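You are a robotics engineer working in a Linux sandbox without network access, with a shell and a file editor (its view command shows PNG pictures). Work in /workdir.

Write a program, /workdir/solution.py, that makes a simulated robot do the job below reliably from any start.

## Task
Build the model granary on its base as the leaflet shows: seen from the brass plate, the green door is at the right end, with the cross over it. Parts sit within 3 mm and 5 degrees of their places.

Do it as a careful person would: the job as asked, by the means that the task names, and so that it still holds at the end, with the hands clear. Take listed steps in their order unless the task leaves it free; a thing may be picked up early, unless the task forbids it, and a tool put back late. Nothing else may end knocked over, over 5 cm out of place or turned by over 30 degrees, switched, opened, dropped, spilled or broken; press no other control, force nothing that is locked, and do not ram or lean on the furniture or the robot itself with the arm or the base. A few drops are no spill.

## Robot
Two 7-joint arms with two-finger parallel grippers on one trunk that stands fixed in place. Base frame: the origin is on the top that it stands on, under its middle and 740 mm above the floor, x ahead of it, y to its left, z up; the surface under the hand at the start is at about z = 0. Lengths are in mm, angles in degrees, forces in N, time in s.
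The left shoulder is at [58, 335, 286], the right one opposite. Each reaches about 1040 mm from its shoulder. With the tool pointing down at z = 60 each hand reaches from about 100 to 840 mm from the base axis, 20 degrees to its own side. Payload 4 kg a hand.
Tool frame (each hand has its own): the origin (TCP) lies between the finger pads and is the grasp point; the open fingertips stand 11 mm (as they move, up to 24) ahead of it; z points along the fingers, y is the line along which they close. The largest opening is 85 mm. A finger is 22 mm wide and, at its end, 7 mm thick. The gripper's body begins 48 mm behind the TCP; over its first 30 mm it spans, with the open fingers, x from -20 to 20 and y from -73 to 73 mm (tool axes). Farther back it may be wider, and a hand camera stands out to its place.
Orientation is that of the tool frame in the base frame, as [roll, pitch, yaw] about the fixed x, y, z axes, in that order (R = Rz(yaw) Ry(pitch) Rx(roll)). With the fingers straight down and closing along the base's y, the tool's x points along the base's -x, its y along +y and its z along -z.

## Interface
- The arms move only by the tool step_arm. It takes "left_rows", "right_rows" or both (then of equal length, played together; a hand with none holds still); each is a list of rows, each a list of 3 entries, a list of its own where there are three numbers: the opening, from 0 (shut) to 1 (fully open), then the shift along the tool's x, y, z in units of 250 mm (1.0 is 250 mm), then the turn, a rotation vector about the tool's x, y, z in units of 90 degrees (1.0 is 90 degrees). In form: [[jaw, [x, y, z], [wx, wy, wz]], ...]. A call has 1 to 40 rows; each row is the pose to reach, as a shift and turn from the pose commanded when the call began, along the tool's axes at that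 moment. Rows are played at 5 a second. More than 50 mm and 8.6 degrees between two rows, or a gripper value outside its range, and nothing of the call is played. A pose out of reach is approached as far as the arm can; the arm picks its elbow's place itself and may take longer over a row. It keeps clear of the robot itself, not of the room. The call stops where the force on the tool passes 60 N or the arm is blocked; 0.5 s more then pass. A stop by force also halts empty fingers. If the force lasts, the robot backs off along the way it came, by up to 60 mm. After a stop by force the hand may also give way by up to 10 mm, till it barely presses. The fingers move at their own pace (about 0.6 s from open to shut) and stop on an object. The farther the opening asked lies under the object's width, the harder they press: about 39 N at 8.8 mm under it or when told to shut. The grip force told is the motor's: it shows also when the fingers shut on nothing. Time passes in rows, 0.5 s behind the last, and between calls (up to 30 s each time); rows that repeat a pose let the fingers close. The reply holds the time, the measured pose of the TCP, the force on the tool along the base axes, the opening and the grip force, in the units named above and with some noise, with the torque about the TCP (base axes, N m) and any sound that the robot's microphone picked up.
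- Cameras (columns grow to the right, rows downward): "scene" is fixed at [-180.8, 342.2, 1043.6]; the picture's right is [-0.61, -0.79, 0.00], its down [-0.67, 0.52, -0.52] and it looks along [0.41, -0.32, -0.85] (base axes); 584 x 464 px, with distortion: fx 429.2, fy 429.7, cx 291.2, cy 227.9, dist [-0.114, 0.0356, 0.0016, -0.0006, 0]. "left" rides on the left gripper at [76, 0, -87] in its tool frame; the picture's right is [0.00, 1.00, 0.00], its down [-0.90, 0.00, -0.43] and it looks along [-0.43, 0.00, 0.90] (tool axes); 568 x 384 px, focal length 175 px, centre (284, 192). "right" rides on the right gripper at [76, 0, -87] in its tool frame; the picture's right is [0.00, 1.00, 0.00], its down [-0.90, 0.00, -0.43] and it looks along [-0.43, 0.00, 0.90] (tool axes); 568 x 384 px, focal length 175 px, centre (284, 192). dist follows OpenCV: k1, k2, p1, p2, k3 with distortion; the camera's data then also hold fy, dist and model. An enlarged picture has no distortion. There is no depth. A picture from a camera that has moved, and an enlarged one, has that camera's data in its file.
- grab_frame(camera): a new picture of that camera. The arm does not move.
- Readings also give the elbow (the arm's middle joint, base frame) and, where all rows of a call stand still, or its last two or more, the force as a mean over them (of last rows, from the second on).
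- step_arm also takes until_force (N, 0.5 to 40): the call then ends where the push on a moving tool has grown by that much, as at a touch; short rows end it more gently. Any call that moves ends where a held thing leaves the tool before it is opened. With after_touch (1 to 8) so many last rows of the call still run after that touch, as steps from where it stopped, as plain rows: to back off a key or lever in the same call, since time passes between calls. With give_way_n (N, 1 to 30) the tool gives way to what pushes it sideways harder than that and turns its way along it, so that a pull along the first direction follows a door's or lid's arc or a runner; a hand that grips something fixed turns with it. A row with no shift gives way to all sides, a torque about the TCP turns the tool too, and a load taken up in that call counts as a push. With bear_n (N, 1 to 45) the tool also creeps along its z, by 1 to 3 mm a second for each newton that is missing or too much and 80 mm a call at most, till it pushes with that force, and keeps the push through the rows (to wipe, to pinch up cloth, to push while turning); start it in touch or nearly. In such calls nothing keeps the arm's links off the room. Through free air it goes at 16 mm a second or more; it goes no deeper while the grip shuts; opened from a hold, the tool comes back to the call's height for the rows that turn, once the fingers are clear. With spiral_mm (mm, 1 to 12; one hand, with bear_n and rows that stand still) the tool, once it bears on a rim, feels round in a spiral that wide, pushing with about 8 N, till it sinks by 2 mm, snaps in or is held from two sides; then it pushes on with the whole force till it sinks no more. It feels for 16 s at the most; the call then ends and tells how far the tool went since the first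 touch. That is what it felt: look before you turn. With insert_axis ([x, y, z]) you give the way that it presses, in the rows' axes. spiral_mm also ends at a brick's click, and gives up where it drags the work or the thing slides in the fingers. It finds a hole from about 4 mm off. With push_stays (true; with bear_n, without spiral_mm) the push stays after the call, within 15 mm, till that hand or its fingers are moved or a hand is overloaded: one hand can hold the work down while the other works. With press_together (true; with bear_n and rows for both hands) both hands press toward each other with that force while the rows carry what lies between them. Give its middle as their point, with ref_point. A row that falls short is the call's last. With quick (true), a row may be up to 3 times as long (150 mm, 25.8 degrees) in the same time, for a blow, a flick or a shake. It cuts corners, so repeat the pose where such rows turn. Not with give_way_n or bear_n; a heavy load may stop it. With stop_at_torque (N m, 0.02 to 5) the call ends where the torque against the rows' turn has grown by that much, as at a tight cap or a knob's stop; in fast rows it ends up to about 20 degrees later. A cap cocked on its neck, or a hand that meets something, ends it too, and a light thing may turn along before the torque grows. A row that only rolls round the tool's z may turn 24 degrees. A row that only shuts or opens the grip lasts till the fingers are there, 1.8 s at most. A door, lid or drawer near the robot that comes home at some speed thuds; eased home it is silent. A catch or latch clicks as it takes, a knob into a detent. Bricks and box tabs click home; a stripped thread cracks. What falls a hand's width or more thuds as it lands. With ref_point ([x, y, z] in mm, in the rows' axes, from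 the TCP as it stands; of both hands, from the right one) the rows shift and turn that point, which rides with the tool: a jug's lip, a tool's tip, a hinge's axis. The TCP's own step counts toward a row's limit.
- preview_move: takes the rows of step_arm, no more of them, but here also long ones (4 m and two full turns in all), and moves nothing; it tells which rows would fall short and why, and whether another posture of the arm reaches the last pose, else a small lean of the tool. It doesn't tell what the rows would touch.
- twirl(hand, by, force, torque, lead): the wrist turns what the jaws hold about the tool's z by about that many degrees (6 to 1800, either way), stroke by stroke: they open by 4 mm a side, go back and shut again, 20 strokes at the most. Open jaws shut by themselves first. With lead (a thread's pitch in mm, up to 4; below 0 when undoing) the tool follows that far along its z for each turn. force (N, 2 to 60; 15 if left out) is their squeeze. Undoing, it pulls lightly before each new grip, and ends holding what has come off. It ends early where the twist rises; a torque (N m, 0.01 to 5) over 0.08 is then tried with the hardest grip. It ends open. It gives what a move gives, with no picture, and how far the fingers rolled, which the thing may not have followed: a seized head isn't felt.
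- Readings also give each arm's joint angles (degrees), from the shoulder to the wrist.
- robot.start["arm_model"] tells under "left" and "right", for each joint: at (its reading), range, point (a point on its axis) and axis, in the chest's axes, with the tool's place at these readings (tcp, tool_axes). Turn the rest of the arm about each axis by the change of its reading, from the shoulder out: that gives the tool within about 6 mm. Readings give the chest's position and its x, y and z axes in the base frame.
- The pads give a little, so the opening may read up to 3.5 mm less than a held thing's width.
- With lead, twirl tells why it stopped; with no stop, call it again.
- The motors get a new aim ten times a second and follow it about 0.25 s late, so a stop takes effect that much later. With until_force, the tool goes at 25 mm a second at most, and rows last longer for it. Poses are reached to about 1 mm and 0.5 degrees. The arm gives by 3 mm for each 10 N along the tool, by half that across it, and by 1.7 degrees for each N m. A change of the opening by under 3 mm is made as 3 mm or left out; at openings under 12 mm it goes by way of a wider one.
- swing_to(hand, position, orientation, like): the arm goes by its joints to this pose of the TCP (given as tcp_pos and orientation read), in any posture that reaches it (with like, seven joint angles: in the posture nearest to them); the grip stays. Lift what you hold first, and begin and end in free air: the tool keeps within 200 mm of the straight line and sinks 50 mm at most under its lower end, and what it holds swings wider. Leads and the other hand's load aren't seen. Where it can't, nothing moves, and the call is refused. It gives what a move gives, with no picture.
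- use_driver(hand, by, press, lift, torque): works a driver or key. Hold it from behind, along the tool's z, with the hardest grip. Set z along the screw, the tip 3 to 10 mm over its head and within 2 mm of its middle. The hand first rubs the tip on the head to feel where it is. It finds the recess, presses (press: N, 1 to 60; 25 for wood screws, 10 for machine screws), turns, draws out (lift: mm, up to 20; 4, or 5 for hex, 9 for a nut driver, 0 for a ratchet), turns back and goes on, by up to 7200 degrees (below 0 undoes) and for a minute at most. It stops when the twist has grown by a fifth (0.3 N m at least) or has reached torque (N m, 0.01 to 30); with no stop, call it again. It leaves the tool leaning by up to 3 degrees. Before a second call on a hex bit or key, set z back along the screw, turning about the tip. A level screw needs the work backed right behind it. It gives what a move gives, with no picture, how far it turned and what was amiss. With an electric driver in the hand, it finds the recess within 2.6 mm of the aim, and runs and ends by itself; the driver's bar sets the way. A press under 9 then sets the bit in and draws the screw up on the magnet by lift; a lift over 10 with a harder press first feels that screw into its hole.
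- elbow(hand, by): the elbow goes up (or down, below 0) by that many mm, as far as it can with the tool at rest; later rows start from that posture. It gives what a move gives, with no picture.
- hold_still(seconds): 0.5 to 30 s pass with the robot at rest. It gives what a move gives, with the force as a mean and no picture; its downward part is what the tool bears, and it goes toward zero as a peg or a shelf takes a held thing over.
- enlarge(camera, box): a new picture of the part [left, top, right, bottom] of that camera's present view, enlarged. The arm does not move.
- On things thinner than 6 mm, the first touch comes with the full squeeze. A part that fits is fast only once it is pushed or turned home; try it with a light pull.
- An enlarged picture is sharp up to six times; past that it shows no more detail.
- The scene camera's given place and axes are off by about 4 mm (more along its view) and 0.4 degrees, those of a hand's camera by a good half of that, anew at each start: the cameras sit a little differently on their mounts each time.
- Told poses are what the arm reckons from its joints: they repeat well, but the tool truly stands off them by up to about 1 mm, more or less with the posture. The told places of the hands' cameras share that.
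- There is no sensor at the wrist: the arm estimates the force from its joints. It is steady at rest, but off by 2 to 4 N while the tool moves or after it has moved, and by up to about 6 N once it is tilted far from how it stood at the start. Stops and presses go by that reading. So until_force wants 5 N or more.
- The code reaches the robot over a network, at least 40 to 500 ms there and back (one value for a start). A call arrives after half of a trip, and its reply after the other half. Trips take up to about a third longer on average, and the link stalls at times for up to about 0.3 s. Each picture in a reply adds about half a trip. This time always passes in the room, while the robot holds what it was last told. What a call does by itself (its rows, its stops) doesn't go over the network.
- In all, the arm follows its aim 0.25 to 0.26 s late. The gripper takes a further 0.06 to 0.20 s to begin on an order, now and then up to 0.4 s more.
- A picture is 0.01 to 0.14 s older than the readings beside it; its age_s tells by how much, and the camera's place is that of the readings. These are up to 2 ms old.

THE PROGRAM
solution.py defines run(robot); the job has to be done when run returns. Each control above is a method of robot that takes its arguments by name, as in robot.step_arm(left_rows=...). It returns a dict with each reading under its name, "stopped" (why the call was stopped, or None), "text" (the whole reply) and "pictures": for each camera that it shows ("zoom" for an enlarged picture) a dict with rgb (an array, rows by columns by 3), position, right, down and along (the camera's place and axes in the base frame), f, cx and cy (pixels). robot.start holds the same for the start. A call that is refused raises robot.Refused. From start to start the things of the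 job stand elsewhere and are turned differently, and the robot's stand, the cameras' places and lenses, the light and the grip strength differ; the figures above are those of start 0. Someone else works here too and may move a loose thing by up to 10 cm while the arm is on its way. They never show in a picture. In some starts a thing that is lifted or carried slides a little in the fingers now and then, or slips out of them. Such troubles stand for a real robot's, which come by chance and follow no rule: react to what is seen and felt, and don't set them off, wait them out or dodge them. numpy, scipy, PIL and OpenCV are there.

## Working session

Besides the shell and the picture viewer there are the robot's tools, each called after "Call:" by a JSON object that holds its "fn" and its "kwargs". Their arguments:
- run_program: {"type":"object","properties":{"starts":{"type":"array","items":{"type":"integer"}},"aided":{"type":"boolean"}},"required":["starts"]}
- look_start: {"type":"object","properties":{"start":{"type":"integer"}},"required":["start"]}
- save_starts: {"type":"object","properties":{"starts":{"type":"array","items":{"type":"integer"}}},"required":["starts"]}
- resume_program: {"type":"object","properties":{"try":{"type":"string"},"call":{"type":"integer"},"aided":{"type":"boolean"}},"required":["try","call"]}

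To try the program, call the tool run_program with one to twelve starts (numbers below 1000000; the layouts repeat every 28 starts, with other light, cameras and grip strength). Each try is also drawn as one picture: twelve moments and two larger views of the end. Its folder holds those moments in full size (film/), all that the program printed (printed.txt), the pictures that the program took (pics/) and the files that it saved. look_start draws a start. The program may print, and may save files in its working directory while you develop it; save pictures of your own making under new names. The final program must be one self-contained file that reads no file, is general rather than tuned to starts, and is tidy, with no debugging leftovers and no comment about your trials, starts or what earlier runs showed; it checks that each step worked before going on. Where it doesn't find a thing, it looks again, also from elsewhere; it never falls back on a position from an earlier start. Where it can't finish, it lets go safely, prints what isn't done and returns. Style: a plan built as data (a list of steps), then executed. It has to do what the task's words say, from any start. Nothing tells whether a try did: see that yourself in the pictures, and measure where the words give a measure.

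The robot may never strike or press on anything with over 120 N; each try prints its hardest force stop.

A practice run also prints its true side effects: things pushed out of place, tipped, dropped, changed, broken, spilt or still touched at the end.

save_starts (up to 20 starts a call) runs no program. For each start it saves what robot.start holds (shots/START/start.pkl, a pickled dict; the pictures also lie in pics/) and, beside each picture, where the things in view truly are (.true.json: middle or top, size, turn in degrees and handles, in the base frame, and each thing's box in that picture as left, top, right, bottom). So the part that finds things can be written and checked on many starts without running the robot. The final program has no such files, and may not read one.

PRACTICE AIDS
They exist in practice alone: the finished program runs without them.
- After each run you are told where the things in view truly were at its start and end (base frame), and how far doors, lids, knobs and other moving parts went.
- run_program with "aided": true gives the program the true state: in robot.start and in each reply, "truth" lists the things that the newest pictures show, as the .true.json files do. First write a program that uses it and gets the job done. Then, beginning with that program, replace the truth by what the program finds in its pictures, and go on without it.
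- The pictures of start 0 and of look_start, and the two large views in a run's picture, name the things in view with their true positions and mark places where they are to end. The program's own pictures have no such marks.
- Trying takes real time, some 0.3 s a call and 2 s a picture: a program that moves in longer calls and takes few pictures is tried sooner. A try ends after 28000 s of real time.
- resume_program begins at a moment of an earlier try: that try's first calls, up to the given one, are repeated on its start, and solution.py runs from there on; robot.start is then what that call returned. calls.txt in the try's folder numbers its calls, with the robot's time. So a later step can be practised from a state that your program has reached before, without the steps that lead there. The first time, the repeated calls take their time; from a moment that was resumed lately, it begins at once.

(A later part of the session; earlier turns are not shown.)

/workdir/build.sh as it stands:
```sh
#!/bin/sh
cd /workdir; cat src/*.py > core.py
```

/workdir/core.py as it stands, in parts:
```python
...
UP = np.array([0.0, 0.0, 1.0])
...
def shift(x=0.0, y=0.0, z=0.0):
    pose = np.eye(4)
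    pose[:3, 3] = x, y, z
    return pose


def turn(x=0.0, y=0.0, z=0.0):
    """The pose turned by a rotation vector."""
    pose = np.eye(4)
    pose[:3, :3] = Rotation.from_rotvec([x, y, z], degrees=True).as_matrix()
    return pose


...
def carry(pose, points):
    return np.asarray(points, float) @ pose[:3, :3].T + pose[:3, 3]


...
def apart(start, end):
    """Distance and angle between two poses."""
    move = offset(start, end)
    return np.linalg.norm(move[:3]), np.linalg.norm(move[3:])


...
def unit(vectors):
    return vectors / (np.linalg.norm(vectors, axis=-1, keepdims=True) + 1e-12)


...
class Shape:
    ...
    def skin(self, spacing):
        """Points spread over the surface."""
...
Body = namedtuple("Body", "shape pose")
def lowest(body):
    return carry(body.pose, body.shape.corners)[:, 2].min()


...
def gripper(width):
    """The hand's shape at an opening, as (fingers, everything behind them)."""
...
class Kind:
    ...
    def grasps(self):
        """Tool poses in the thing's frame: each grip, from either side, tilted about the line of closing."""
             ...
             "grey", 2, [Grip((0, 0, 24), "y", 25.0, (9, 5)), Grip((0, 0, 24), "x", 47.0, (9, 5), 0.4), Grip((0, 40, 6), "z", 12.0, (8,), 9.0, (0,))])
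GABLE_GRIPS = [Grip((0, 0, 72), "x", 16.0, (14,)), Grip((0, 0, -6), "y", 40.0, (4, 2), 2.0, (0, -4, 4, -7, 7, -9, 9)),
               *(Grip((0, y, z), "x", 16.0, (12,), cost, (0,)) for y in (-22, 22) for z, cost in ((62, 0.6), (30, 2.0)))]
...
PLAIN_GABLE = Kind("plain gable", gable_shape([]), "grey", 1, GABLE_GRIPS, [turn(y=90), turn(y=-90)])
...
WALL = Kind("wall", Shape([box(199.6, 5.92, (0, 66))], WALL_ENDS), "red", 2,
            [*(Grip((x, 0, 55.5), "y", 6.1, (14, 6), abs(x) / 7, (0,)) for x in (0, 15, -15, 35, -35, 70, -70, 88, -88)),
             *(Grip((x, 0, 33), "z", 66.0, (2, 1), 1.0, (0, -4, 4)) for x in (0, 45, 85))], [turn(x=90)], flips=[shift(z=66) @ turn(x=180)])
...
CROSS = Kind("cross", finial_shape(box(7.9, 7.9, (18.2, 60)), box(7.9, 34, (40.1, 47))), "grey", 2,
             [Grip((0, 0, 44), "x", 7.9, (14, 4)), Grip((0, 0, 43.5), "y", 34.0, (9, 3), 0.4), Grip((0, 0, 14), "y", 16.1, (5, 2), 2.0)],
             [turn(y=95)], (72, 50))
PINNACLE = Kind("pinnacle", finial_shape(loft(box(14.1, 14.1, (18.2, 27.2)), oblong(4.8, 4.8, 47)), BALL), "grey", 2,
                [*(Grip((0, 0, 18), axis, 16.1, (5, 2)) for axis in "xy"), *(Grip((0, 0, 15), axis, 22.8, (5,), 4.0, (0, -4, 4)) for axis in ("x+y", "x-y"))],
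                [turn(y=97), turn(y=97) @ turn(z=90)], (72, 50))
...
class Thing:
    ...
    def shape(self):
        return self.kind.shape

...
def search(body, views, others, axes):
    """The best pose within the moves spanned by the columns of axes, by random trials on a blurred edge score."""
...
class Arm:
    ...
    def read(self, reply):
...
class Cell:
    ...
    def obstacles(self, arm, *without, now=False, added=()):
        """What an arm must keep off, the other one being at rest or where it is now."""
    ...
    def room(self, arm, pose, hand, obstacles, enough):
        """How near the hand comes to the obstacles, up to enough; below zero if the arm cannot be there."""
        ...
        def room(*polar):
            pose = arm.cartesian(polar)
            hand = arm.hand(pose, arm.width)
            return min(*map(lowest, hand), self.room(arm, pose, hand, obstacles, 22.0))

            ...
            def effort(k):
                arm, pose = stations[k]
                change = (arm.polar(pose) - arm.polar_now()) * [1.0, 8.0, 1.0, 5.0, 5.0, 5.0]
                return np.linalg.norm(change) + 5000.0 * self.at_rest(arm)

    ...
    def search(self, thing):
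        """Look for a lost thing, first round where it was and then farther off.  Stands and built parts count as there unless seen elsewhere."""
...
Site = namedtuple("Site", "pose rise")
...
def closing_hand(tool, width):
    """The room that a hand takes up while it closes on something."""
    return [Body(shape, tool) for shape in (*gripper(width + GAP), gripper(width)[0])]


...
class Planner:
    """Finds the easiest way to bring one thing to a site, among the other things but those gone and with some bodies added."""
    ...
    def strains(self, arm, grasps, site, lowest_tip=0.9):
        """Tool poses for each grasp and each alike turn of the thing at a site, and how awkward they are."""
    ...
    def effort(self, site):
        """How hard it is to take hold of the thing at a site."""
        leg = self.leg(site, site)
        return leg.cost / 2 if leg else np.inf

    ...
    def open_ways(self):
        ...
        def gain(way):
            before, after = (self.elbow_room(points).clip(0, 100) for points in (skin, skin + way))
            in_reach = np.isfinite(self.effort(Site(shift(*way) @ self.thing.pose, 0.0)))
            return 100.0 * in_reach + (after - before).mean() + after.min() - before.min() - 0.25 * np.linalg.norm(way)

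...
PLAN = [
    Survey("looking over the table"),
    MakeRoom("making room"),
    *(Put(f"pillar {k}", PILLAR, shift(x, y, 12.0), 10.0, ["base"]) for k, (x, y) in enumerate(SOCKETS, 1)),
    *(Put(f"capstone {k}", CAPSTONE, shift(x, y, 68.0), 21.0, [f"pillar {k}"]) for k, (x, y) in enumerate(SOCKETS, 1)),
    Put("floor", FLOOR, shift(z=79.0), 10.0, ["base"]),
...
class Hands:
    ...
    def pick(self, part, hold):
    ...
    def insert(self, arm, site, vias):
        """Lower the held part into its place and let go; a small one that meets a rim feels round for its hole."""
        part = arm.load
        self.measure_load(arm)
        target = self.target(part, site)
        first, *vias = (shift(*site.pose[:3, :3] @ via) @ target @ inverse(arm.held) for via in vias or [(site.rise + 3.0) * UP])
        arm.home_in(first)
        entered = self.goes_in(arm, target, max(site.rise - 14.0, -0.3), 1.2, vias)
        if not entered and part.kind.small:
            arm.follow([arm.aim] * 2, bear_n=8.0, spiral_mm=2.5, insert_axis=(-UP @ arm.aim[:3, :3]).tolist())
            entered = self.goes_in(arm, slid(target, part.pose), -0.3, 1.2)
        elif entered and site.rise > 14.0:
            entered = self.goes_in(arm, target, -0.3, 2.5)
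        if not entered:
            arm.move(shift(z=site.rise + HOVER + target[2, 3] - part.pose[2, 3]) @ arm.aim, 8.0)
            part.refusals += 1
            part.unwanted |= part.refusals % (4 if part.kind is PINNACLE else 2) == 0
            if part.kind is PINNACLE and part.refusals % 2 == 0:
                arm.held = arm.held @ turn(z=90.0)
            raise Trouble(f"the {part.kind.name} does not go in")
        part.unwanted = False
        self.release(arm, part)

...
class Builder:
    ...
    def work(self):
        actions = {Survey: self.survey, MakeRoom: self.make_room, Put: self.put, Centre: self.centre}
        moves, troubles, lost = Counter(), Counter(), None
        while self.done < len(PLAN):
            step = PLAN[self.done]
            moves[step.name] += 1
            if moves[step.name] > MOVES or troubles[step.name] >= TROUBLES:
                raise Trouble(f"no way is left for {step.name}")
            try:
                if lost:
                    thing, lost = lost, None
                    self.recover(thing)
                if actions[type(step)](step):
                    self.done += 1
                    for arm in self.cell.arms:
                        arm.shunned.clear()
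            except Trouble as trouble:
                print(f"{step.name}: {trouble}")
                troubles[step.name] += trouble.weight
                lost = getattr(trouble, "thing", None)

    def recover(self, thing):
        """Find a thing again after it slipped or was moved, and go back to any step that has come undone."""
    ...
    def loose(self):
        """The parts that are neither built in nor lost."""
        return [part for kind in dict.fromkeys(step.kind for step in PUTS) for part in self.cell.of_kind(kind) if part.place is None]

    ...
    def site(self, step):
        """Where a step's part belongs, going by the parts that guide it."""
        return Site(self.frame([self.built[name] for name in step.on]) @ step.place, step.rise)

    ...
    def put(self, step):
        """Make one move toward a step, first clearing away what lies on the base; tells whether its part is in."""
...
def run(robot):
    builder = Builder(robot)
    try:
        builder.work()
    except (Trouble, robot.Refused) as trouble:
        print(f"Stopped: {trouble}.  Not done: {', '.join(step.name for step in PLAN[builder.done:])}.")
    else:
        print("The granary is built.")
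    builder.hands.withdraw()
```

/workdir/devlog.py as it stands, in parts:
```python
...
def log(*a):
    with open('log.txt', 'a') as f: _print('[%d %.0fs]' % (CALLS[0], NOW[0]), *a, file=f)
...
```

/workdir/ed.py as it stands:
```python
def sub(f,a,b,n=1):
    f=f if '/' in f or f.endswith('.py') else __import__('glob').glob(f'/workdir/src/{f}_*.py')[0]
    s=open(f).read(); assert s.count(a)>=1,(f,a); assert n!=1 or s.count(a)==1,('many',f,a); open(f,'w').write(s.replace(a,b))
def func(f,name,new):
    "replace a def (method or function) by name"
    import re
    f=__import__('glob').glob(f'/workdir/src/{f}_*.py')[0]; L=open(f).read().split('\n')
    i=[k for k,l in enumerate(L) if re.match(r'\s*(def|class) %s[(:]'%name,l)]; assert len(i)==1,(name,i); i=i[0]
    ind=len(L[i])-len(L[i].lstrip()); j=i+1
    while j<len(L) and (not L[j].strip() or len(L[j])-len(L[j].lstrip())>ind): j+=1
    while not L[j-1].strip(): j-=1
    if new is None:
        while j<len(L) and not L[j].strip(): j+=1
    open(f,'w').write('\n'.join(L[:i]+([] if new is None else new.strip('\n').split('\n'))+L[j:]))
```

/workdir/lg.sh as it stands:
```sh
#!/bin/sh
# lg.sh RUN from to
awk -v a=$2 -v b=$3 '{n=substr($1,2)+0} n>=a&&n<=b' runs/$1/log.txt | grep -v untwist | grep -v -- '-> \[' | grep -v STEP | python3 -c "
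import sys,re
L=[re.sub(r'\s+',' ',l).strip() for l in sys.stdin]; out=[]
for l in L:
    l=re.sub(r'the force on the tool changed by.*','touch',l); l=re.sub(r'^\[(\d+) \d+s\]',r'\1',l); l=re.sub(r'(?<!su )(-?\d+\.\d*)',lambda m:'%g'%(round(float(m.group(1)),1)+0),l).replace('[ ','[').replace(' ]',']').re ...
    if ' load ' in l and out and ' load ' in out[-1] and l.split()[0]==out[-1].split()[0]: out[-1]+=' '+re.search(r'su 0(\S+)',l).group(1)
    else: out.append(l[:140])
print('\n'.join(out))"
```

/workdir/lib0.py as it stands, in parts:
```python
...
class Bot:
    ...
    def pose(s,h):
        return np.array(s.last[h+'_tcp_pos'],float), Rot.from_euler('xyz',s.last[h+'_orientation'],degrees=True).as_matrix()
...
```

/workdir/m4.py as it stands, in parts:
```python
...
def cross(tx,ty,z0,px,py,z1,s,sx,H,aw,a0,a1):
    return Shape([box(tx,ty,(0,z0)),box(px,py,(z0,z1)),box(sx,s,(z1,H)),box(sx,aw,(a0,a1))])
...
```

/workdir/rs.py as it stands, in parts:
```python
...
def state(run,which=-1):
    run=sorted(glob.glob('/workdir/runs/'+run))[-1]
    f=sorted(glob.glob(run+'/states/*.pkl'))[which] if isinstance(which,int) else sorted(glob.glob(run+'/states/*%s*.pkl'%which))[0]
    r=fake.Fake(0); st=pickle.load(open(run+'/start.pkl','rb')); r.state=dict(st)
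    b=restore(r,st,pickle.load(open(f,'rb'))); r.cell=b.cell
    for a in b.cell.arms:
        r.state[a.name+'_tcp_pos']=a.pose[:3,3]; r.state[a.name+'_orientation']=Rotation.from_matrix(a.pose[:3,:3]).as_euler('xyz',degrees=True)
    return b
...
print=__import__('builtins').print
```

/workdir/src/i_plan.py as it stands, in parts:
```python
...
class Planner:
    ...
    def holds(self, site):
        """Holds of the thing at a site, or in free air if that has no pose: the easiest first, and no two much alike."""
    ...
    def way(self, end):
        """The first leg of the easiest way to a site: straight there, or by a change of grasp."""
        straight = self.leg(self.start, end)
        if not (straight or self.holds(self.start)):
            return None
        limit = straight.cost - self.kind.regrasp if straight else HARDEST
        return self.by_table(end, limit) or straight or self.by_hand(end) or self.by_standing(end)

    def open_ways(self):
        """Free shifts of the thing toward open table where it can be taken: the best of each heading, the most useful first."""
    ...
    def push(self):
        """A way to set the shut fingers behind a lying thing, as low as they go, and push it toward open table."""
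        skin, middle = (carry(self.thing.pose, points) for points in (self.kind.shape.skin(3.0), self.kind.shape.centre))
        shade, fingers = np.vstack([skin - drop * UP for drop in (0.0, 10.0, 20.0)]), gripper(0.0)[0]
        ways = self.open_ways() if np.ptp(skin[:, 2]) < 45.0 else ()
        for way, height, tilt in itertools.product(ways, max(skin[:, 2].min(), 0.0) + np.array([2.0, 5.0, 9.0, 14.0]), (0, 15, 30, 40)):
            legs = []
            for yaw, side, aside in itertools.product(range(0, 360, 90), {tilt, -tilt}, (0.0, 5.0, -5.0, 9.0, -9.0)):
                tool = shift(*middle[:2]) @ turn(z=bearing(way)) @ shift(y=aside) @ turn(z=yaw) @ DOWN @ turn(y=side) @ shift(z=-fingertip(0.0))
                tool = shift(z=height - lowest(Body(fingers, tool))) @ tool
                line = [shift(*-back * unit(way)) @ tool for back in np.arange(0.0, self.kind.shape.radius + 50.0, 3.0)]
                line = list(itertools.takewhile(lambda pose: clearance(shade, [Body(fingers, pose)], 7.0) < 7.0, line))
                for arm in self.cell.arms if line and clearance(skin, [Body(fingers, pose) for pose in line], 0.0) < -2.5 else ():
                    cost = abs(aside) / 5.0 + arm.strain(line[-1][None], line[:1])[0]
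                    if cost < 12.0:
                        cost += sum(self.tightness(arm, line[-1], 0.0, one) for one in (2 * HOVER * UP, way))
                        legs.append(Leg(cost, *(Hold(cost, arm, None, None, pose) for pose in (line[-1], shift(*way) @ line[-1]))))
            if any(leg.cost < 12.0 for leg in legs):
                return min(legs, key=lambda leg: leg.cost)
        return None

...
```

View /workdir/v/a.png

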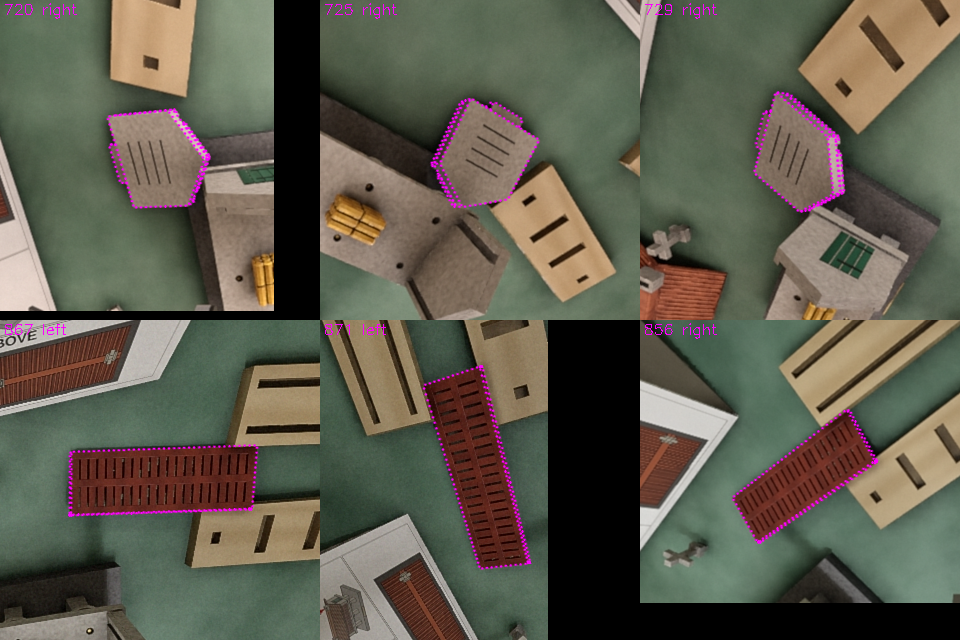

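```bash
cd /workdir; export OMP_NUM_THREADS=1; python3 - <<'EOF'
from ed import *
func('c','settled','''
    def levelled(self, pose):
        """A pose tipped about its middle into the nearest way of resting."""
        middle = carry(pose, self.shape.centre)
        up = max((pose[:3, :3] @ (rest @ symmetry)[2, :3] for rest in self.rests for symmetry in self.symmetries), key=UP.dot)
        tip = unit(np.cross(up, UP)) * np.degrees(np.arccos(min(up[2], 1.0)))
        return shift(*middle) @ turn(*tip) @ shift(*-middle) @ pose

    def fallen(self, pose):
        """The nearest pose of rest on the table."""
        return shift(z=-lowest(Body(self.shape, self.levelled(pose)))) @ self.levelled(pose)

    def settled(self, pose):
        """The pose at rest on the table, or else on some level top, if a pose is very nearly that."""
        for choice, slack in ((self.fallen(pose), 4.0), (self.levelled(pose), 1.5)):
            if apart(choice, pose)[1] < 11.5 and np.abs(carry(choice - pose, self.shape.corners)).max() < slack:
                return choice
        return pose
''')
sub('i','''            in_reach = np.isfinite(self.effort(Site(shift(*way) @ self.thing.pose, 0.0)))
''','''            pose = self.kind.fallen(self.thing.pose) if after.min() > 8.0 else self.thing.pose
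            in_reach = np.isfinite(self.effort(Site(shift(*way) @ pose, 0.0)))
''')
sub('l','''                    self.recover(thing)
                if actions''','''                    self.recover(thing)
                elif actions''')
sub('l','except (Trouble, robot.Refused) as trouble:','except Exception as trouble:')
EOF
sh build.sh; grep "^\[71[234]" runs/048_start95/log.txt | cut -c1-100; cat > t96.py <<'EOF'
from rs import *
b=state('048_start95','0733'); c=b.cell; part=[t for t in b.loose() if t.kind is PLAIN_GABLE][0]; pl=Planner(c,part); a=c.arms[1]
T,S=pl.strains(a,part.kind.grasps,pl.start,-9)
for i,j in np.argwhere(S<60):
    g=part.kind.grasps[i]
    if g.width>30 and (l:=lowest(Body(gripper(g.width)[0],T[i,j])))>-1 and (r:=c.room(a,T[i,j],closing_hand(T[i,j],g.width),pl.obstacles[a],7.))>-6: print(round(g.cost,1),S[i,j].round(1),T[i,j][:3,2].round(2),round(l,1),round(r,1))
EOF
python3 t96.py | head
```

```text
[714 826s] PRINT plain gable: the plain gable is not where it was
```

```bash
cd /workdir; export OMP_NUM_THREADS=1; grep -n "jaw" devlog.py | cut -c1-200; sed -i 's/>-1 and/>-4 and/;s/>-6: print/>-26: print/' t96.py; python3 t96.py | sort -k7 -n | head -30 | tr '\n' ';'; python3 - <<'EOF'
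import re
s=open('/workdir/runs/048_start95/replies.txt').read()
i=s.find('\n712 '); print(len(s), i, re.findall(r'right_gripper_width: \S+|right_finger_force: \S+|right_ft_force: .*|heard.*',s[i:i+2500]))
EOF
```

```text
73:wrap_method(Arm, 'set_jaw', None, lambda s, r, w: log('   jaw %.1f -> %.1f %.0fN' % (w, s.width, s.squeeze), 'F', s.force) if s.squeeze > 5 else None)
4.1 0.3 [-0.38 -0.07 -0.92] -3.9 0.8;4.1 0.7 [-0.38 -0.07 -0.92] -3.9 7.0;4.2 0.1 [-0.22 -0.04 -0.97] -3.4 7.0;4.2 0.4 [-0.22 -0.04 -0.97] -3.4 7.0;5.0 0.1 [-0.22 -0.04 -0.97] -1.5 7.0;5.0 0.4 [-0.22 -0.04 -0.97] -1.5 7.0;394455 -1 []
```

```bash
cd /workdir; export OMP_NUM_THREADS=1; python3 - <<'EOF'
from ed import *
sub('c','"y", 40.0, (4, 2), 2.0,','"y", 40.0, (4, 2, -0.5), 2.0,')
sub('i','np.ptp(skin[:, 2]) < 45.0','np.ptp(skin[:, 2]) < 65.0 and not self.thing.pose[2, 2] > 0.9')
EOF
sed -i 's/and not self.thing.pose\[2, 2\] > 0.9/and (self.thing.pose[2, 2] < 0.9 or self.kind not in (CROSS, PINNACLE))/' src/i_plan.py; sh build.sh; cat > t95.py <<'EOF'
from rs import *
for run,st,lo,kind in (('048_start95','0733',716,PLAIN_GABLE),('048_start96','0872',852,WALL)):
    b=state(run,st); c=b.cell; part=[t for t in b.loose() if t.kind is kind][0]; pl=Planner(c,part)
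    print(run,'holds',len(pl.holds(pl.start)),bool(pl.way(b.site(PLAN[b.done]))),[w[:2].round().tolist() for w in pl.open_ways()])
    leg=pl.push(); print(leg and (leg.pick.tool[:3,3],leg.put.tool[:3,3]))
EOF
python3 t95.py;  ./lg.sh 048_start93 1040 1165 | grep -v "home_in\|jaw\|measure\|PRINT" | cut -c1-125 | head -40
```

```text
048_start95 holds 2 True [[61.0, 52.0], [63.0, 30.0], [59.0, 11.0], [46.0, 66.0], [60.0, -5.0], [34.0, 94.0], [66.0, -24.0], [41.0, -29.0], [2.0, 20.0], [26.0, -31.0], [-6.0, 8.0], [-6.0, -8.0], [-8.0, 6.0], [4.0, -20.0], [13.0, -27.0], [-8.0, -6.0], [-9.0, 3.0], [-9.0, -4.0], [-5.0, 30.0], [-10.0, 1.0], [-10.0, -2.0], [-8.0, 18.0], [-2.0, -20.0], [-7.0, -19.0]]
(array([ 351.28, -424.5 ,   39.42]), array([ 412.45, -372.94,   39.42]))
048_start96 holds 0 False [[-21.0, 67.0], [-9.0, 210.0]]
(array([503.8 , -31.51,  31.24]), array([482.86,  35.28,  31.24]))
1061 fit#459 load wall [-0.1 -0.3 -0.9 0 0 -0.1] su 0.87 n 368 .88 .88
1064 descend short 4.4 err [0.2 -0.5 4.4 0.4 -0.2 0] F [1.2 -4.3 4.1]
1067 fit#462 load wall [0.1 -0.2 -2.6 0 0 0] su 0.88 n 358 .91 .91
1068 step_arm STOP stopped in row 24 (left hand): touch
1068 descend short 9.4 err [0.3 -0.3 9.4 -0.3 0 0.1] F [0.5 -1.2 -1.7]
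1071 fit#465 load wall [0.4 1.4 -5.4 0 0 0] su 0.78 n 367 .80 .80
1081 fit#470 load wall [-0.2 -0.2 -0.1 0 0 -0.1] su 0.89 n 397 .89 .89
1083 step_arm STOP stopped in row 16 (left hand): touch
1083 descend short 8.9 err [-0.2 -0.3 8.9 -0.1 -0.3 0.1] F [0.3 -0.1 0]
1086 fit#473 load wall [0.1 -0.4 1.1 0 0 0.1] su 0.88 n 399 .88 .88
1087 set_down wall [179.9 -198 0] up [0 0 1] cost 2.5 tilt 27
1094 fit#476 load wall [0 0.3 0 0 0 -0.1] su 0.75 n 385 .76 .73
1095 descend short 0 err [-0.6 0.2 -0.4 0 0.3 -0.1] F [0.5 -0.3 1]
1096 descend short 0 err [-0.6 -0.1 0.4 -0.2 0.6 -0.1] F [0.9 -0.6 1.7]
1098 pick wall [179.9 -198 0] right cost 0.2 tilt 20 width 5.9 rise 0 exit [0 0 1]
1118 descend short 0 err [-0.3 0.1 -0.7 -0.3 0.2 0.2] F [0.8 -1.6 0.1]
1124 fit#484 load wall [-0.6 0.7 1.1 0 0 0] su 0.90 n 372 .90 .90
1134 fit#489 load wall [-0.2 0.3 2.4 0 0 -0.1] su 0.85 n 381 .83 .86
1137 step_arm STOP stopped in row 9 (right hand): touch
1137 descend short 12.9 err [1 0 12.8 -0.2 -0.1 0.2] F [0 -2.1 0.3]
1140 fit#492 load wall [0 0.3 -1.6 0 0 0.1] su 0.84 n 368 .85 .86
1150 fit#497 load wall [0.1 -0.1 -0.6 0 0 -0.1] su 0.82 n 371 .84 .84
1154 step_arm STOP stopped in row 9 (right hand): touch
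1154 descend short 12.6 err [1.4 0.9 12.5 -0.5 0 0.4] F [0.6 0.1 -1.2]
1157 fit#500 load wall [-0.2 -0.2 -0.9 0 0 0] su 0.84 n 371 .86 .84
1158 set_down wall [254.9 -373 0] up [0 0 1] cost 1.2 tilt 20
1165 fit#503 load wall [-0.1 0.6 -2.7 0 0 -0.1] su 0.87 n 359 .84 .87
```

```bash
cd /workdir; python3 - <<'EOF'
from ed import *
sub('i','np.ptp(skin[:, 2]) < 65.0 and (self.thing.pose[2, 2] < 0.9 or self.kind not in (CROSS, PINNACLE))','np.ptp(skin[:, 2]) < min(65.0, np.ptp(skin[:, :2], axis=0).max())')
import glob,re
for f in sorted(glob.glob('runs/04[178]_*/log.txt')):
    L=open(f).read().split('\n'); out=[]; on=False; cur=None
    for l in L:
        if 'STEP' in l: on='wall' in l
        if not on: continue
        if ' pick wall' in l: out.append('P' if 'rise 12' in l or 'rise 14' in l else 'p'); cur=None
        if 'measure plain gable' in l: cur=[]
        m=re.search(r'descend short (\S+)',l)
        if m and cur is not None: cur.append(m.group(1))
        if 'does not go in' in l: out.append('X('+','.join(cur)+')'); cur=None
        if 'placed' in l: out.append('ok'+('('+','.join(cur)+')' if any(float(x) for x in cur) else '')); cur=None
    print(f[5:16],' '.join(out))
EOF
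sh build.sh
```

```text
041_start63 P ok P ok
041_start64 P ok P ok
041_start65 P ok P ok
041_start66 P ok P ok
041_start67 P ok(0.0,0.6) P ok
041_start68 P ok P ok
041_start69 P ok P ok
041_start70 P ok P ok
041_start71 P ok P ok
041_start72 P ok P ok
041_start73 P ok P ok
041_start74 P ok P ok
047_start84 P ok P X(11.7) ok
047_start85 
047_start86 P ok P ok
047_start87 
047_start88 
047_start89 
047_start90 P ok P X(0.0) ok
047_start91 P ok P ok
048_start85 P ok P p p X(0.0) ok
048_start87 P P P ok P P ok
048_start88 P p p X(5.6,42.4) X(0.0,34.3) p ok P ok
048_start89 P p p ok P ok
048_start92 P ok P ok
048_start93 P ok P p p X(4.4,9.4) X(8.9) p X(12.9) X(12.6) p ok
048_start94 P P ok p p ok
048_start95 
048_start96 P P ok
048_start97 
```

```bash
cd /workdir; export OMP_NUM_THREADS=1; cat ev.py | head -40; python3 ev.py '04[178]*' 2>&1 | cut -c1-200 | tail -32
```

```text
"true errors of the built parts in the base frame: ev.py RUNGLOB [-m: also my measuring error]"
from rs import *
MID={'pillar':38.5,'capstone':5.5,'floor':18.3,'door gable':42,'plain gable':42,'wall':32.5,'roof':28.7,'cross':30,'pinnacle':27}
for run in sorted(glob.glob('/workdir/runs/'+sys.argv[1])):
    if not os.path.exists(run+'/truth.pkl'): continue
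    T=pickle.load(open(run+'/truth.pkl','rb')); S=pickle.load(open(sorted(glob.glob(run+'/states/*end.pkl'))[-1],'rb'))
    base=S['things'][S['built']['base']][1].copy(); tb=[t for n,t in T if t['name']=='granary base'][-1]; db=base[:2,3]-tb['centre'][:2]
    base[:2,3]-=db-np.clip(db,-.5,.5); base[2,3]=0; out=[]; worst=0
    for st in PLAN:
        if st.name in S['built']:
            kind,pose=S['things'][S['built'][st.name]][:2]; mine=carry(pose,[0,0,MID[kind]])
            c=[t for n,t in T if kind.split()[-1] in t['name'].split()[-1] and np.linalg.norm(np.subtract(t['centre'],mine))<14]
            if not c: out.append(st.name[:4]+'?'); continue
            e=carry(inverse(base),c[-1]['centre'])-carry(st.place,[0,0,MID[kind]]); worst=max(worst,np.linalg.norm(e))
            if np.linalg.norm(e)>1.6 or c[-1]['tilt']>1: out.append('%s(%.1f %.1f %.1f%s)'%(st.name[:4],*e,' t%d'%c[-1]['tilt'] if c[-1]['tilt']>1 else '')+('m'+str((mine-c[-1]['centre']).round(1)) if '-m' in sys.argv else ''))
    print(run.split('/')[-1][4:],len(S['built'])-1,'worst %.1f'%worst,' '.join(out))
start63 20 worst 1.5 fron? back? roof? cros? pinn?
start64 20 worst 1.4 fron? back? roof? cros? pinn?
start65 20 worst 1.4 fron? back? roof? cros? pinn?
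start66 20 worst 1.2 fron? back? roof? cros? pinn?
start67 20 worst 1.6 fron? back? roof? cros? pinn?
start68 19 worst 2.0 caps(-1.3 1.4 -0.5) fron? back? roof? cros?
start69 20 worst 2.2 pill(0.6 1.4 -0.5) floo(-0.6 1.7 -0.3) door(-0.6 2.2 0.0) fron? back? roof? cros? pinn?
start70 20 worst 2.1 pill(-0.4 1.6 -0.5) caps(-0.4 1.6 -0.5) door(0.5 2.0 0.0) fron? back? roof? cros? pinn?
start71 20 worst 2.2 caps(-0.3 1.8 -0.5) floo(-1.2 1.4 -0.3) door(-0.7 1.9 0.0) plai(-0.8 2.0 0.0) fron? back? roof? cros? pinn?
start72 17 worst 1.9 door(1.1 1.5 0.0) plai(0.5 1.9 0.0) fron? back?
start73 20 worst 2.2 caps(-0.5 1.5 -0.5) floo(0.7 1.4 -0.3) door(0.6 2.1 -0.0) plai(-0.1 1.9 -0.0) fron? back? roof? cros? pinn?
start74 20 worst 1.4 fron? back? roof? pinn?
start84 20 worst 1.4 fron? back? roof? cros? pinn?
start85 13 worst 1.0 
start86 20 worst 1.8 floo(-1.6 0.2 -0.3) plai(-1.4 1.2 -0.0) fron? back? roof? cros? pinn?
start87 14 worst 1.6 caps(-0.2 1.5 -0.5) floo(0.0 1.6 -0.3)
start88 13 worst 1.8 caps(1.6 -0.5 -0.5)
start89 6 worst 0.9 
start90 20 worst 1.8 caps(-1.3 -1.2 -0.5) fron? back? roof? cros? pinn?
start91 20 worst 1.3 fron? back? roof? cros? pinn?
start85 20 worst 1.7 caps(-0.5 -1.4 -0.5) caps(-1.5 -0.4 -0.5) caps(-0.5 -1.6 -0.5) fron? back? roof? cros? pinn?
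start87 20 worst 1.9 caps(1.6 -0.9 -0.5) fron? back? roof? cros? pinn?
start88 20 worst 1.8 caps(1.2 1.0 -0.5) door(0.6 1.6 0.0) fron? back? roof? cros(-0.3 1.8 0.0)
start89 20 worst 4.7 fron? back? roof? cros(-1.1 4.5 1.0) pinn?
start92 20 worst 1.2 fron? back? roof? cros? pinn?
start93 20 worst 1.5 fron? back? roof? cros? pinn?
start94 20 worst 1.3 fron? back? roof? cros? pinn?
start95 14 worst 1.3 
start96 16 worst 2.1 caps(-0.8 1.4 -0.5) plai(0.2 2.1 0.0) fron?
start97 10 worst 1.1 
```

```bash
cd /workdir && sh build.sh && wc core.py && ls && wc -l src/*
```

```text
  2453  15923 134088 core.py
bak
build.sh
core.py
dev.py
devlog.py
devtail.py
dg.py
e1.py
e10.py
e11.py
e12.py
e13.py
e14.py
e15.py
e16.py
e2.py
e20.py
e3.py
e4.py
e5.py
e6.py
e7.py
e8.py
e9.py
ed.py
emb.py
ev.py
fake.py
fits.pkl
geo.py
inj.py
lay
lay2
lg.sh
lib0.py
m1.py
m2.py
m3.py
m4.py
m5.py
map.py
mc.py
mc2.py
mk.sh
mklay.py
mont.py
mountL0.pkl
mountR0.pkl
pics
reg.py
res.py
rf.py
rs.py
runs
rw.py
sf.py
shots
sim.py
solution.py
src
start0
states
t1.py
t10.py
t11.py
t12.py
t13.py
t14.py
t15.py
t16.py
t2.py
t20.py
t21.py
t3.py
t30.py
t31.py
t32.py
t33.py
t34.py
t35.py
t36.py
t37.py
t38.py
t39.py
t4.py
t40.py
t41.py
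t42.py
t43.py
t44.py
t5.py
t50.py
t51.py
t52.py
t53.py
t54.py
t55.py
t56.py
t57.py
t6.py
t60.py
t61.py
t62.py
t63.py
t64.py
t65.py
t66.py
t7.py
t70.py
t71.py
t72.py
t73.py
t74.py
t75.py
t76.py
t77.py
t78.py
t79.py
t8.py
t80.py
t81.py
t82.py
t83.py
t84.py
t85.py
t86.py
t87.py
t88.py
t89.py
t9.py
t90.py
t91.py
t92.py
t93.py
t94.py
t95.py
t96.py
th.py
ts.py
v
   234 src/a_geom.py
    31 src/b_grip.py
   154 src/c_parts.py
   224 src/d_fit.py
    48 src/e_table.py
   227 src/f_arm.py
   256 src/g_find.py
   375 src/h_cell.py
   330 src/i_plan.py
    37 src/j_steps.py
   336 src/k_build.py
   201 src/l_run.py
  2453 total
```

```bash
cd /workdir && cat src/j_steps.py src/l_run.py
```

```text
# ---------------------------------------------------------------- the plan

# Find everything on the table.
Survey = namedtuple("Survey", "name")

# Bring nearer whatever would be hard to get at when its turn comes.
MakeRoom = namedtuple("MakeRoom", "name")

# Bring a part of some kind to its place in the base's frame.  It slides down into that over the last `rise`
# millimetres, guided by the parts of the steps that are named under `on`, and is led in by way of any `vias`.
Put = namedtuple("Put", "name kind place rise on vias", defaults=[()])

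# Shift the first of a group of built parts, and the others with it, unless it is `within` so much of its place.
Centre = namedtuple("Centre", "name group within")

# A groove's inner lip is the higher one: a wall passes well outside it, and leans on it to pass the outer lip.
PAST_LIPS = [(0, -1.9, 76.5), (0, -1.9, 72.3), (0, 0.8, 67.7), (0, 0.8, 63.0)]

PLAN = [
    Survey("looking over the table"),
    MakeRoom("making room"),
    *(Put(f"pillar {k}", PILLAR, shift(x, y, 12.0), 10.0, ["base"]) for k, (x, y) in enumerate(SOCKETS, 1)),
    *(Put(f"capstone {k}", CAPSTONE, shift(x, y, 68.0), 21.0, [f"pillar {k}"]) for k, (x, y) in enumerate(SOCKETS, 1)),
    Put("floor", FLOOR, shift(z=79.0), 10.0, ["base"]),
    Put("door gable", DOOR_GABLE, shift(ENDS[0], 0, 91.0), 10.0, ["floor"]),
    Put("plain gable", PLAIN_GABLE, shift(ENDS[1], 0, 91.0) @ turn(z=180), 10.0, ["floor"]),
    Put("front wall", WALL, shift(0, -37.8, 91.0), 73.5, ["door gable", "plain gable"], PAST_LIPS),
    Put("back wall", WALL, shift(0, 37.8, 91.0) @ turn(z=180), 73.5, ["door gable", "plain gable"], PAST_LIPS),
    Centre("centring the floor", ["floor", "door gable", "plain gable", "front wall", "back wall"], 1.4),
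    Put("roof", ROOF, shift(z=150.0), 36.0, ["door gable", "plain gable"]),
    Put("cross", CROSS, shift(ENDS[0], 0, 197.0), 10.0, ["roof"]),
    Put("pinnacle", PINNACLE, shift(ENDS[1], 0, 197.0), 10.0, ["roof"]),
    Centre("centring the roof", ["roof", "cross", "pinnacle"], 1.9),
]
PUTS = [step for step in PLAN if isinstance(step, Put)]


# ---------------------------------------------------------------- carrying out the plan

MOVES, TROUBLES = 60, 14


class Builder:
    """Does the steps move by move, and tries again where one fails."""

    def __init__(self, robot):
        self.cell = Cell(robot)
        self.hands = Hands(self.cell)
        self.done, self.built = 0, {}

    def work(self):
        actions = {Survey: self.survey, MakeRoom: self.make_room, Put: self.put, Centre: self.centre}
        moves, troubles, lost = Counter(), Counter(), None
        while self.done < len(PLAN):
            step = PLAN[self.done]
            moves[step.name] += 1
            if moves[step.name] > MOVES or troubles[step.name] >= TROUBLES:
                raise Trouble(f"no way is left for {step.name}")
            try:
                if lost:
                    thing, lost = lost, None
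                    self.recover(thing)
                elif actions[type(step)](step):
                    self.done += 1
                    for arm in self.cell.arms:
                        arm.shunned.clear()
            except Trouble as trouble:
                print(f"{step.name}: {trouble}")
                troubles[step.name] += trouble.weight
                lost = getattr(trouble, "thing", None)

    def recover(self, thing):
        """Find a thing again after it slipped or was moved, and go back to any step that has come undone."""
        for arm in self.cell.arms:
            if not (arm.load or self.cell.at_rest(arm)):
                arm.set_jaw(arm.width + GAP)
                arm.move(shift(z=40.0) @ arm.aim, 12.0)
        if thing not in self.held():
            self.cell.search(thing)
        for name, part in list(self.built.items()):
            true = self.built["base"].pose @ part.place
            if np.greater(apart(nearest_alike(part.kind, part.pose, true), true), (6.0, 10.0)).any():
                self.undo(name)

    def undo(self, name):
        part = self.built.pop(name)
        part.place = part.carrier = None
        self.done = min(self.done, [step.name for step in PLAN].index(name))

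    def held(self):
        return [arm.load for arm in self.cell.arms if arm.load]

    def loose(self):
        """The parts that are neither built in nor lost."""
        return [part for kind in dict.fromkeys(step.kind for step in PUTS) for part in self.cell.of_kind(kind) if part.place is None]

    def frame(self, things):
        """The base's pose as some built things tell it."""
        planned, seen = (np.vstack([carry(getattr(thing, key), thing.shape.corners) for thing in things]) for key in ("place", "pose"))
        spreads = [(points - points.mean(0)) @ [1, 1j, 0] for points in (planned, seen)]
        return shift(*seen.mean(0)) @ turn(z=np.angle(np.vdot(*spreads), deg=True)) @ shift(*-planned.mean(0))

    def site(self, step):
        """Where a step's part belongs, going by the parts that guide it."""
        return Site(self.frame([self.built[name] for name in step.on]) @ step.place, step.rise)

    def survey(self, _):
        by_arm = self.cell.first_survey()
        self.cell.take_stock(by_arm)
        self.cell.orient(sum(by_arm.values(), []))
        self.built["base"], = self.cell.of_kind(BASE)
        for thing in [thing for thing in self.cell.things if thing.lost][:1]:
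            with contextlib.suppress(Trouble):
                self.cell.search(thing)
        self.cell.tried.clear()
        return True

    def make_room(self, _):
        """Shift one thing that the parts built ahead of it would put out of easy reach; tells whether none is left."""
        for kind, count in {step.kind: k for k, step in enumerate(PUTS)}.items():
            ahead = [Body(step.kind.shape, self.built["base"].pose @ step.place) for step in PUTS[:count]]
            gone = [part for part in self.loose() if part.kind in [step.kind for step in PUTS[:count + 1]]]
            for part in self.cell.of_kind(kind):
                now, later = Planner(self.cell, part.carrier or part), Planner(self.cell, part, gone, ahead)
                if part in self.held():
                    part.shifted = True
                    return self.hands.put_aside(part, ahead)
                if self.held() or now.thing.shifted:
                    continue
                if part.carrier:
                    leg = now.shunt(ahead)
                    if leg:
                        return self.hands.slide(part.carrier, leg)
                elif later.effort(now.start) > now.effort(now.start) + 2.5 and (leg := now.aside()):
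                    return self.hands.pick(part, leg.pick)
        return True

    def put(self, step):
        """Make one move toward a step, first clearing away what lies on the base; tells whether its part is in."""
        base = self.built["base"]
        if base.lost:
            raise Lost(base)
        if step.name in self.built:
            return True
        site = self.site(step)
        loose = sorted(self.loose(), key=lambda part: apart(part.pose, site.pose)[0])
        strays = [part for part in loose if clearance(carry(part.pose, part.shape.corners) * [1, 1, 0] + 10 * UP, [base.body], 0.0) < -4.0]
        urgent = self.held() or [part for part in loose if part.unwanted] or strays
        parts = urgent or [part for part in loose if part.kind is step.kind]
        if not parts:
            raise Lost(next(thing for thing in self.cell.things if thing.kind is step.kind and thing.lost), "has not been found")
        for onward, part in itertools.product((False, True) if parts[0].unwanted else (True, False), parts):
            planner = Planner(self.cell, part)
            leg = part.kind is step.kind and planner.way(site) if onward else planner.aside()
            if not leg:
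                continue
            if part not in self.held():
                return self.hands.pick(part, leg.pick)
            if leg.taker:
                return self.hands.hand_over(part, leg.put, leg.taker)
            return self.seat(part, leg.put, step) if leg.put.site is site else self.hands.set_down(part, leg.put)
        return self.clear_way(max(parts, key=lambda part: carry(part.pose, part.shape.centre)[2] // 4.0))

    def clear_way(self, part):
        """Let the fingers get at a part: have a loose neighbour set aside, or push the part away, or else take off what was built last."""
        def free_without(gone):
            planner = Planner(self.cell, part, gone)
            return planner.holds(planner.start)

        skin, hemmed_in = carry(part.pose, part.shape.skin(5.0)), not free_without([])
        others = [other for other in self.loose() if other is not part and not other.unwanted]
        neighbours, built = sorted(others, key=lambda other: clearance(skin, [other.body], 200.0))[:3], list(self.built.values())[1:]
        for count, neighbour in enumerate(neighbours, 1):
            if hemmed_in and free_without(neighbours[:count]):
                neighbour.unwanted = True
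                return
        if part not in self.held() and (leg := Planner(self.cell, part).push()):
            self.hands.push(part, leg)
        elif hemmed_in and free_without(neighbours + built):
            built[-1].unwanted = True
            self.undo(list(self.built)[-1])
        else:
            raise Trouble(f"the {part.kind.name} cannot be moved")

    def seat(self, part, hold, step):
        """Measure a step's guides, put its part in, and see that it sits in its place."""
        arm, guides = hold.arm, [self.built[name] for name in step.on]
        region = surroundings(Body(part.shape, hold.site.pose), 28.0)
        if not part.kind.small:
            region = np.vstack([region] + [surroundings(guide.body, 5.0) for guide in guides])
        views = self.hands.approach(arm, hold.tool, (step.rise + HOVER) * UP, guides, region)
        for guide in guides:
            self.hands.measure(guide, views, (5, 5, 3, 0, 0, 2), (3, 3, 2, 0, 0, 1))
        site = self.site(step)
        self.hands.insert(arm, site, step.vias)
        if not any(self.hands.sits_true(arm, part, site.pose) for _ in range(2)):
            raise Trouble(f"the {part.kind.name} sits askew")
        part.pose, part.place, part.carrier = slid(step.place, part.pose), step.place, self.built["base"]
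        self.built[step.name] = part
        return True

    def centre(self, step):
        """Take up the play of a built part: shift it, with what stands on it, until it is true over the base."""
        base, group = self.built["base"], [self.built[name] for name in step.group]
        part = group[0]
        region = np.vstack([surroundings(thing.body, 5.0) for thing in (base, *group)])
        for _ in range(3):
            leg = Planner(self.cell, part).leg(Site(part.pose, 0.0), Site(part.pose, 0.0))
            if leg is None:
                print(f"{step.name}: not done, as the fingers cannot get at it")
                break
            arm = leg.pick.arm
            arm.set_jaw(leg.pick.grasp.width + GAP)
            views = self.hands.approach(arm, leg.pick.tool, 90.0 * leg.pick.exit, [part, base], region)
            for thing in (base, part):
                self.hands.measure(thing, views, (4, 4, 2, 0, 0, 1), (2, 2, 1, 0, 0, 0.7))
            true = base.pose @ part.place
            if np.linalg.norm(carry(part.pose - true, part.shape.corners)[:, :2], axis=1).max() < step.within:
                break
            self.hands.shut_on(part, leg.pick)
            move = slid(part.pose, true) @ inverse(part.pose)
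            arm.load = None
            arm.move(move @ arm.aim, 0.8, until_force=10.0)
            for thing in group:
                thing.pose = move @ thing.pose
            self.hands.release(arm, part, leg.pick.exit)
        return True


def run(robot):
    builder = Builder(robot)
    try:
        builder.work()
    except Exception as trouble:
        print(f"Stopped: {trouble}.  Not done: {', '.join(step.name for step in PLAN[builder.done:])}.")
    else:
        print("The granary is built.")
    builder.hands.withdraw()
```

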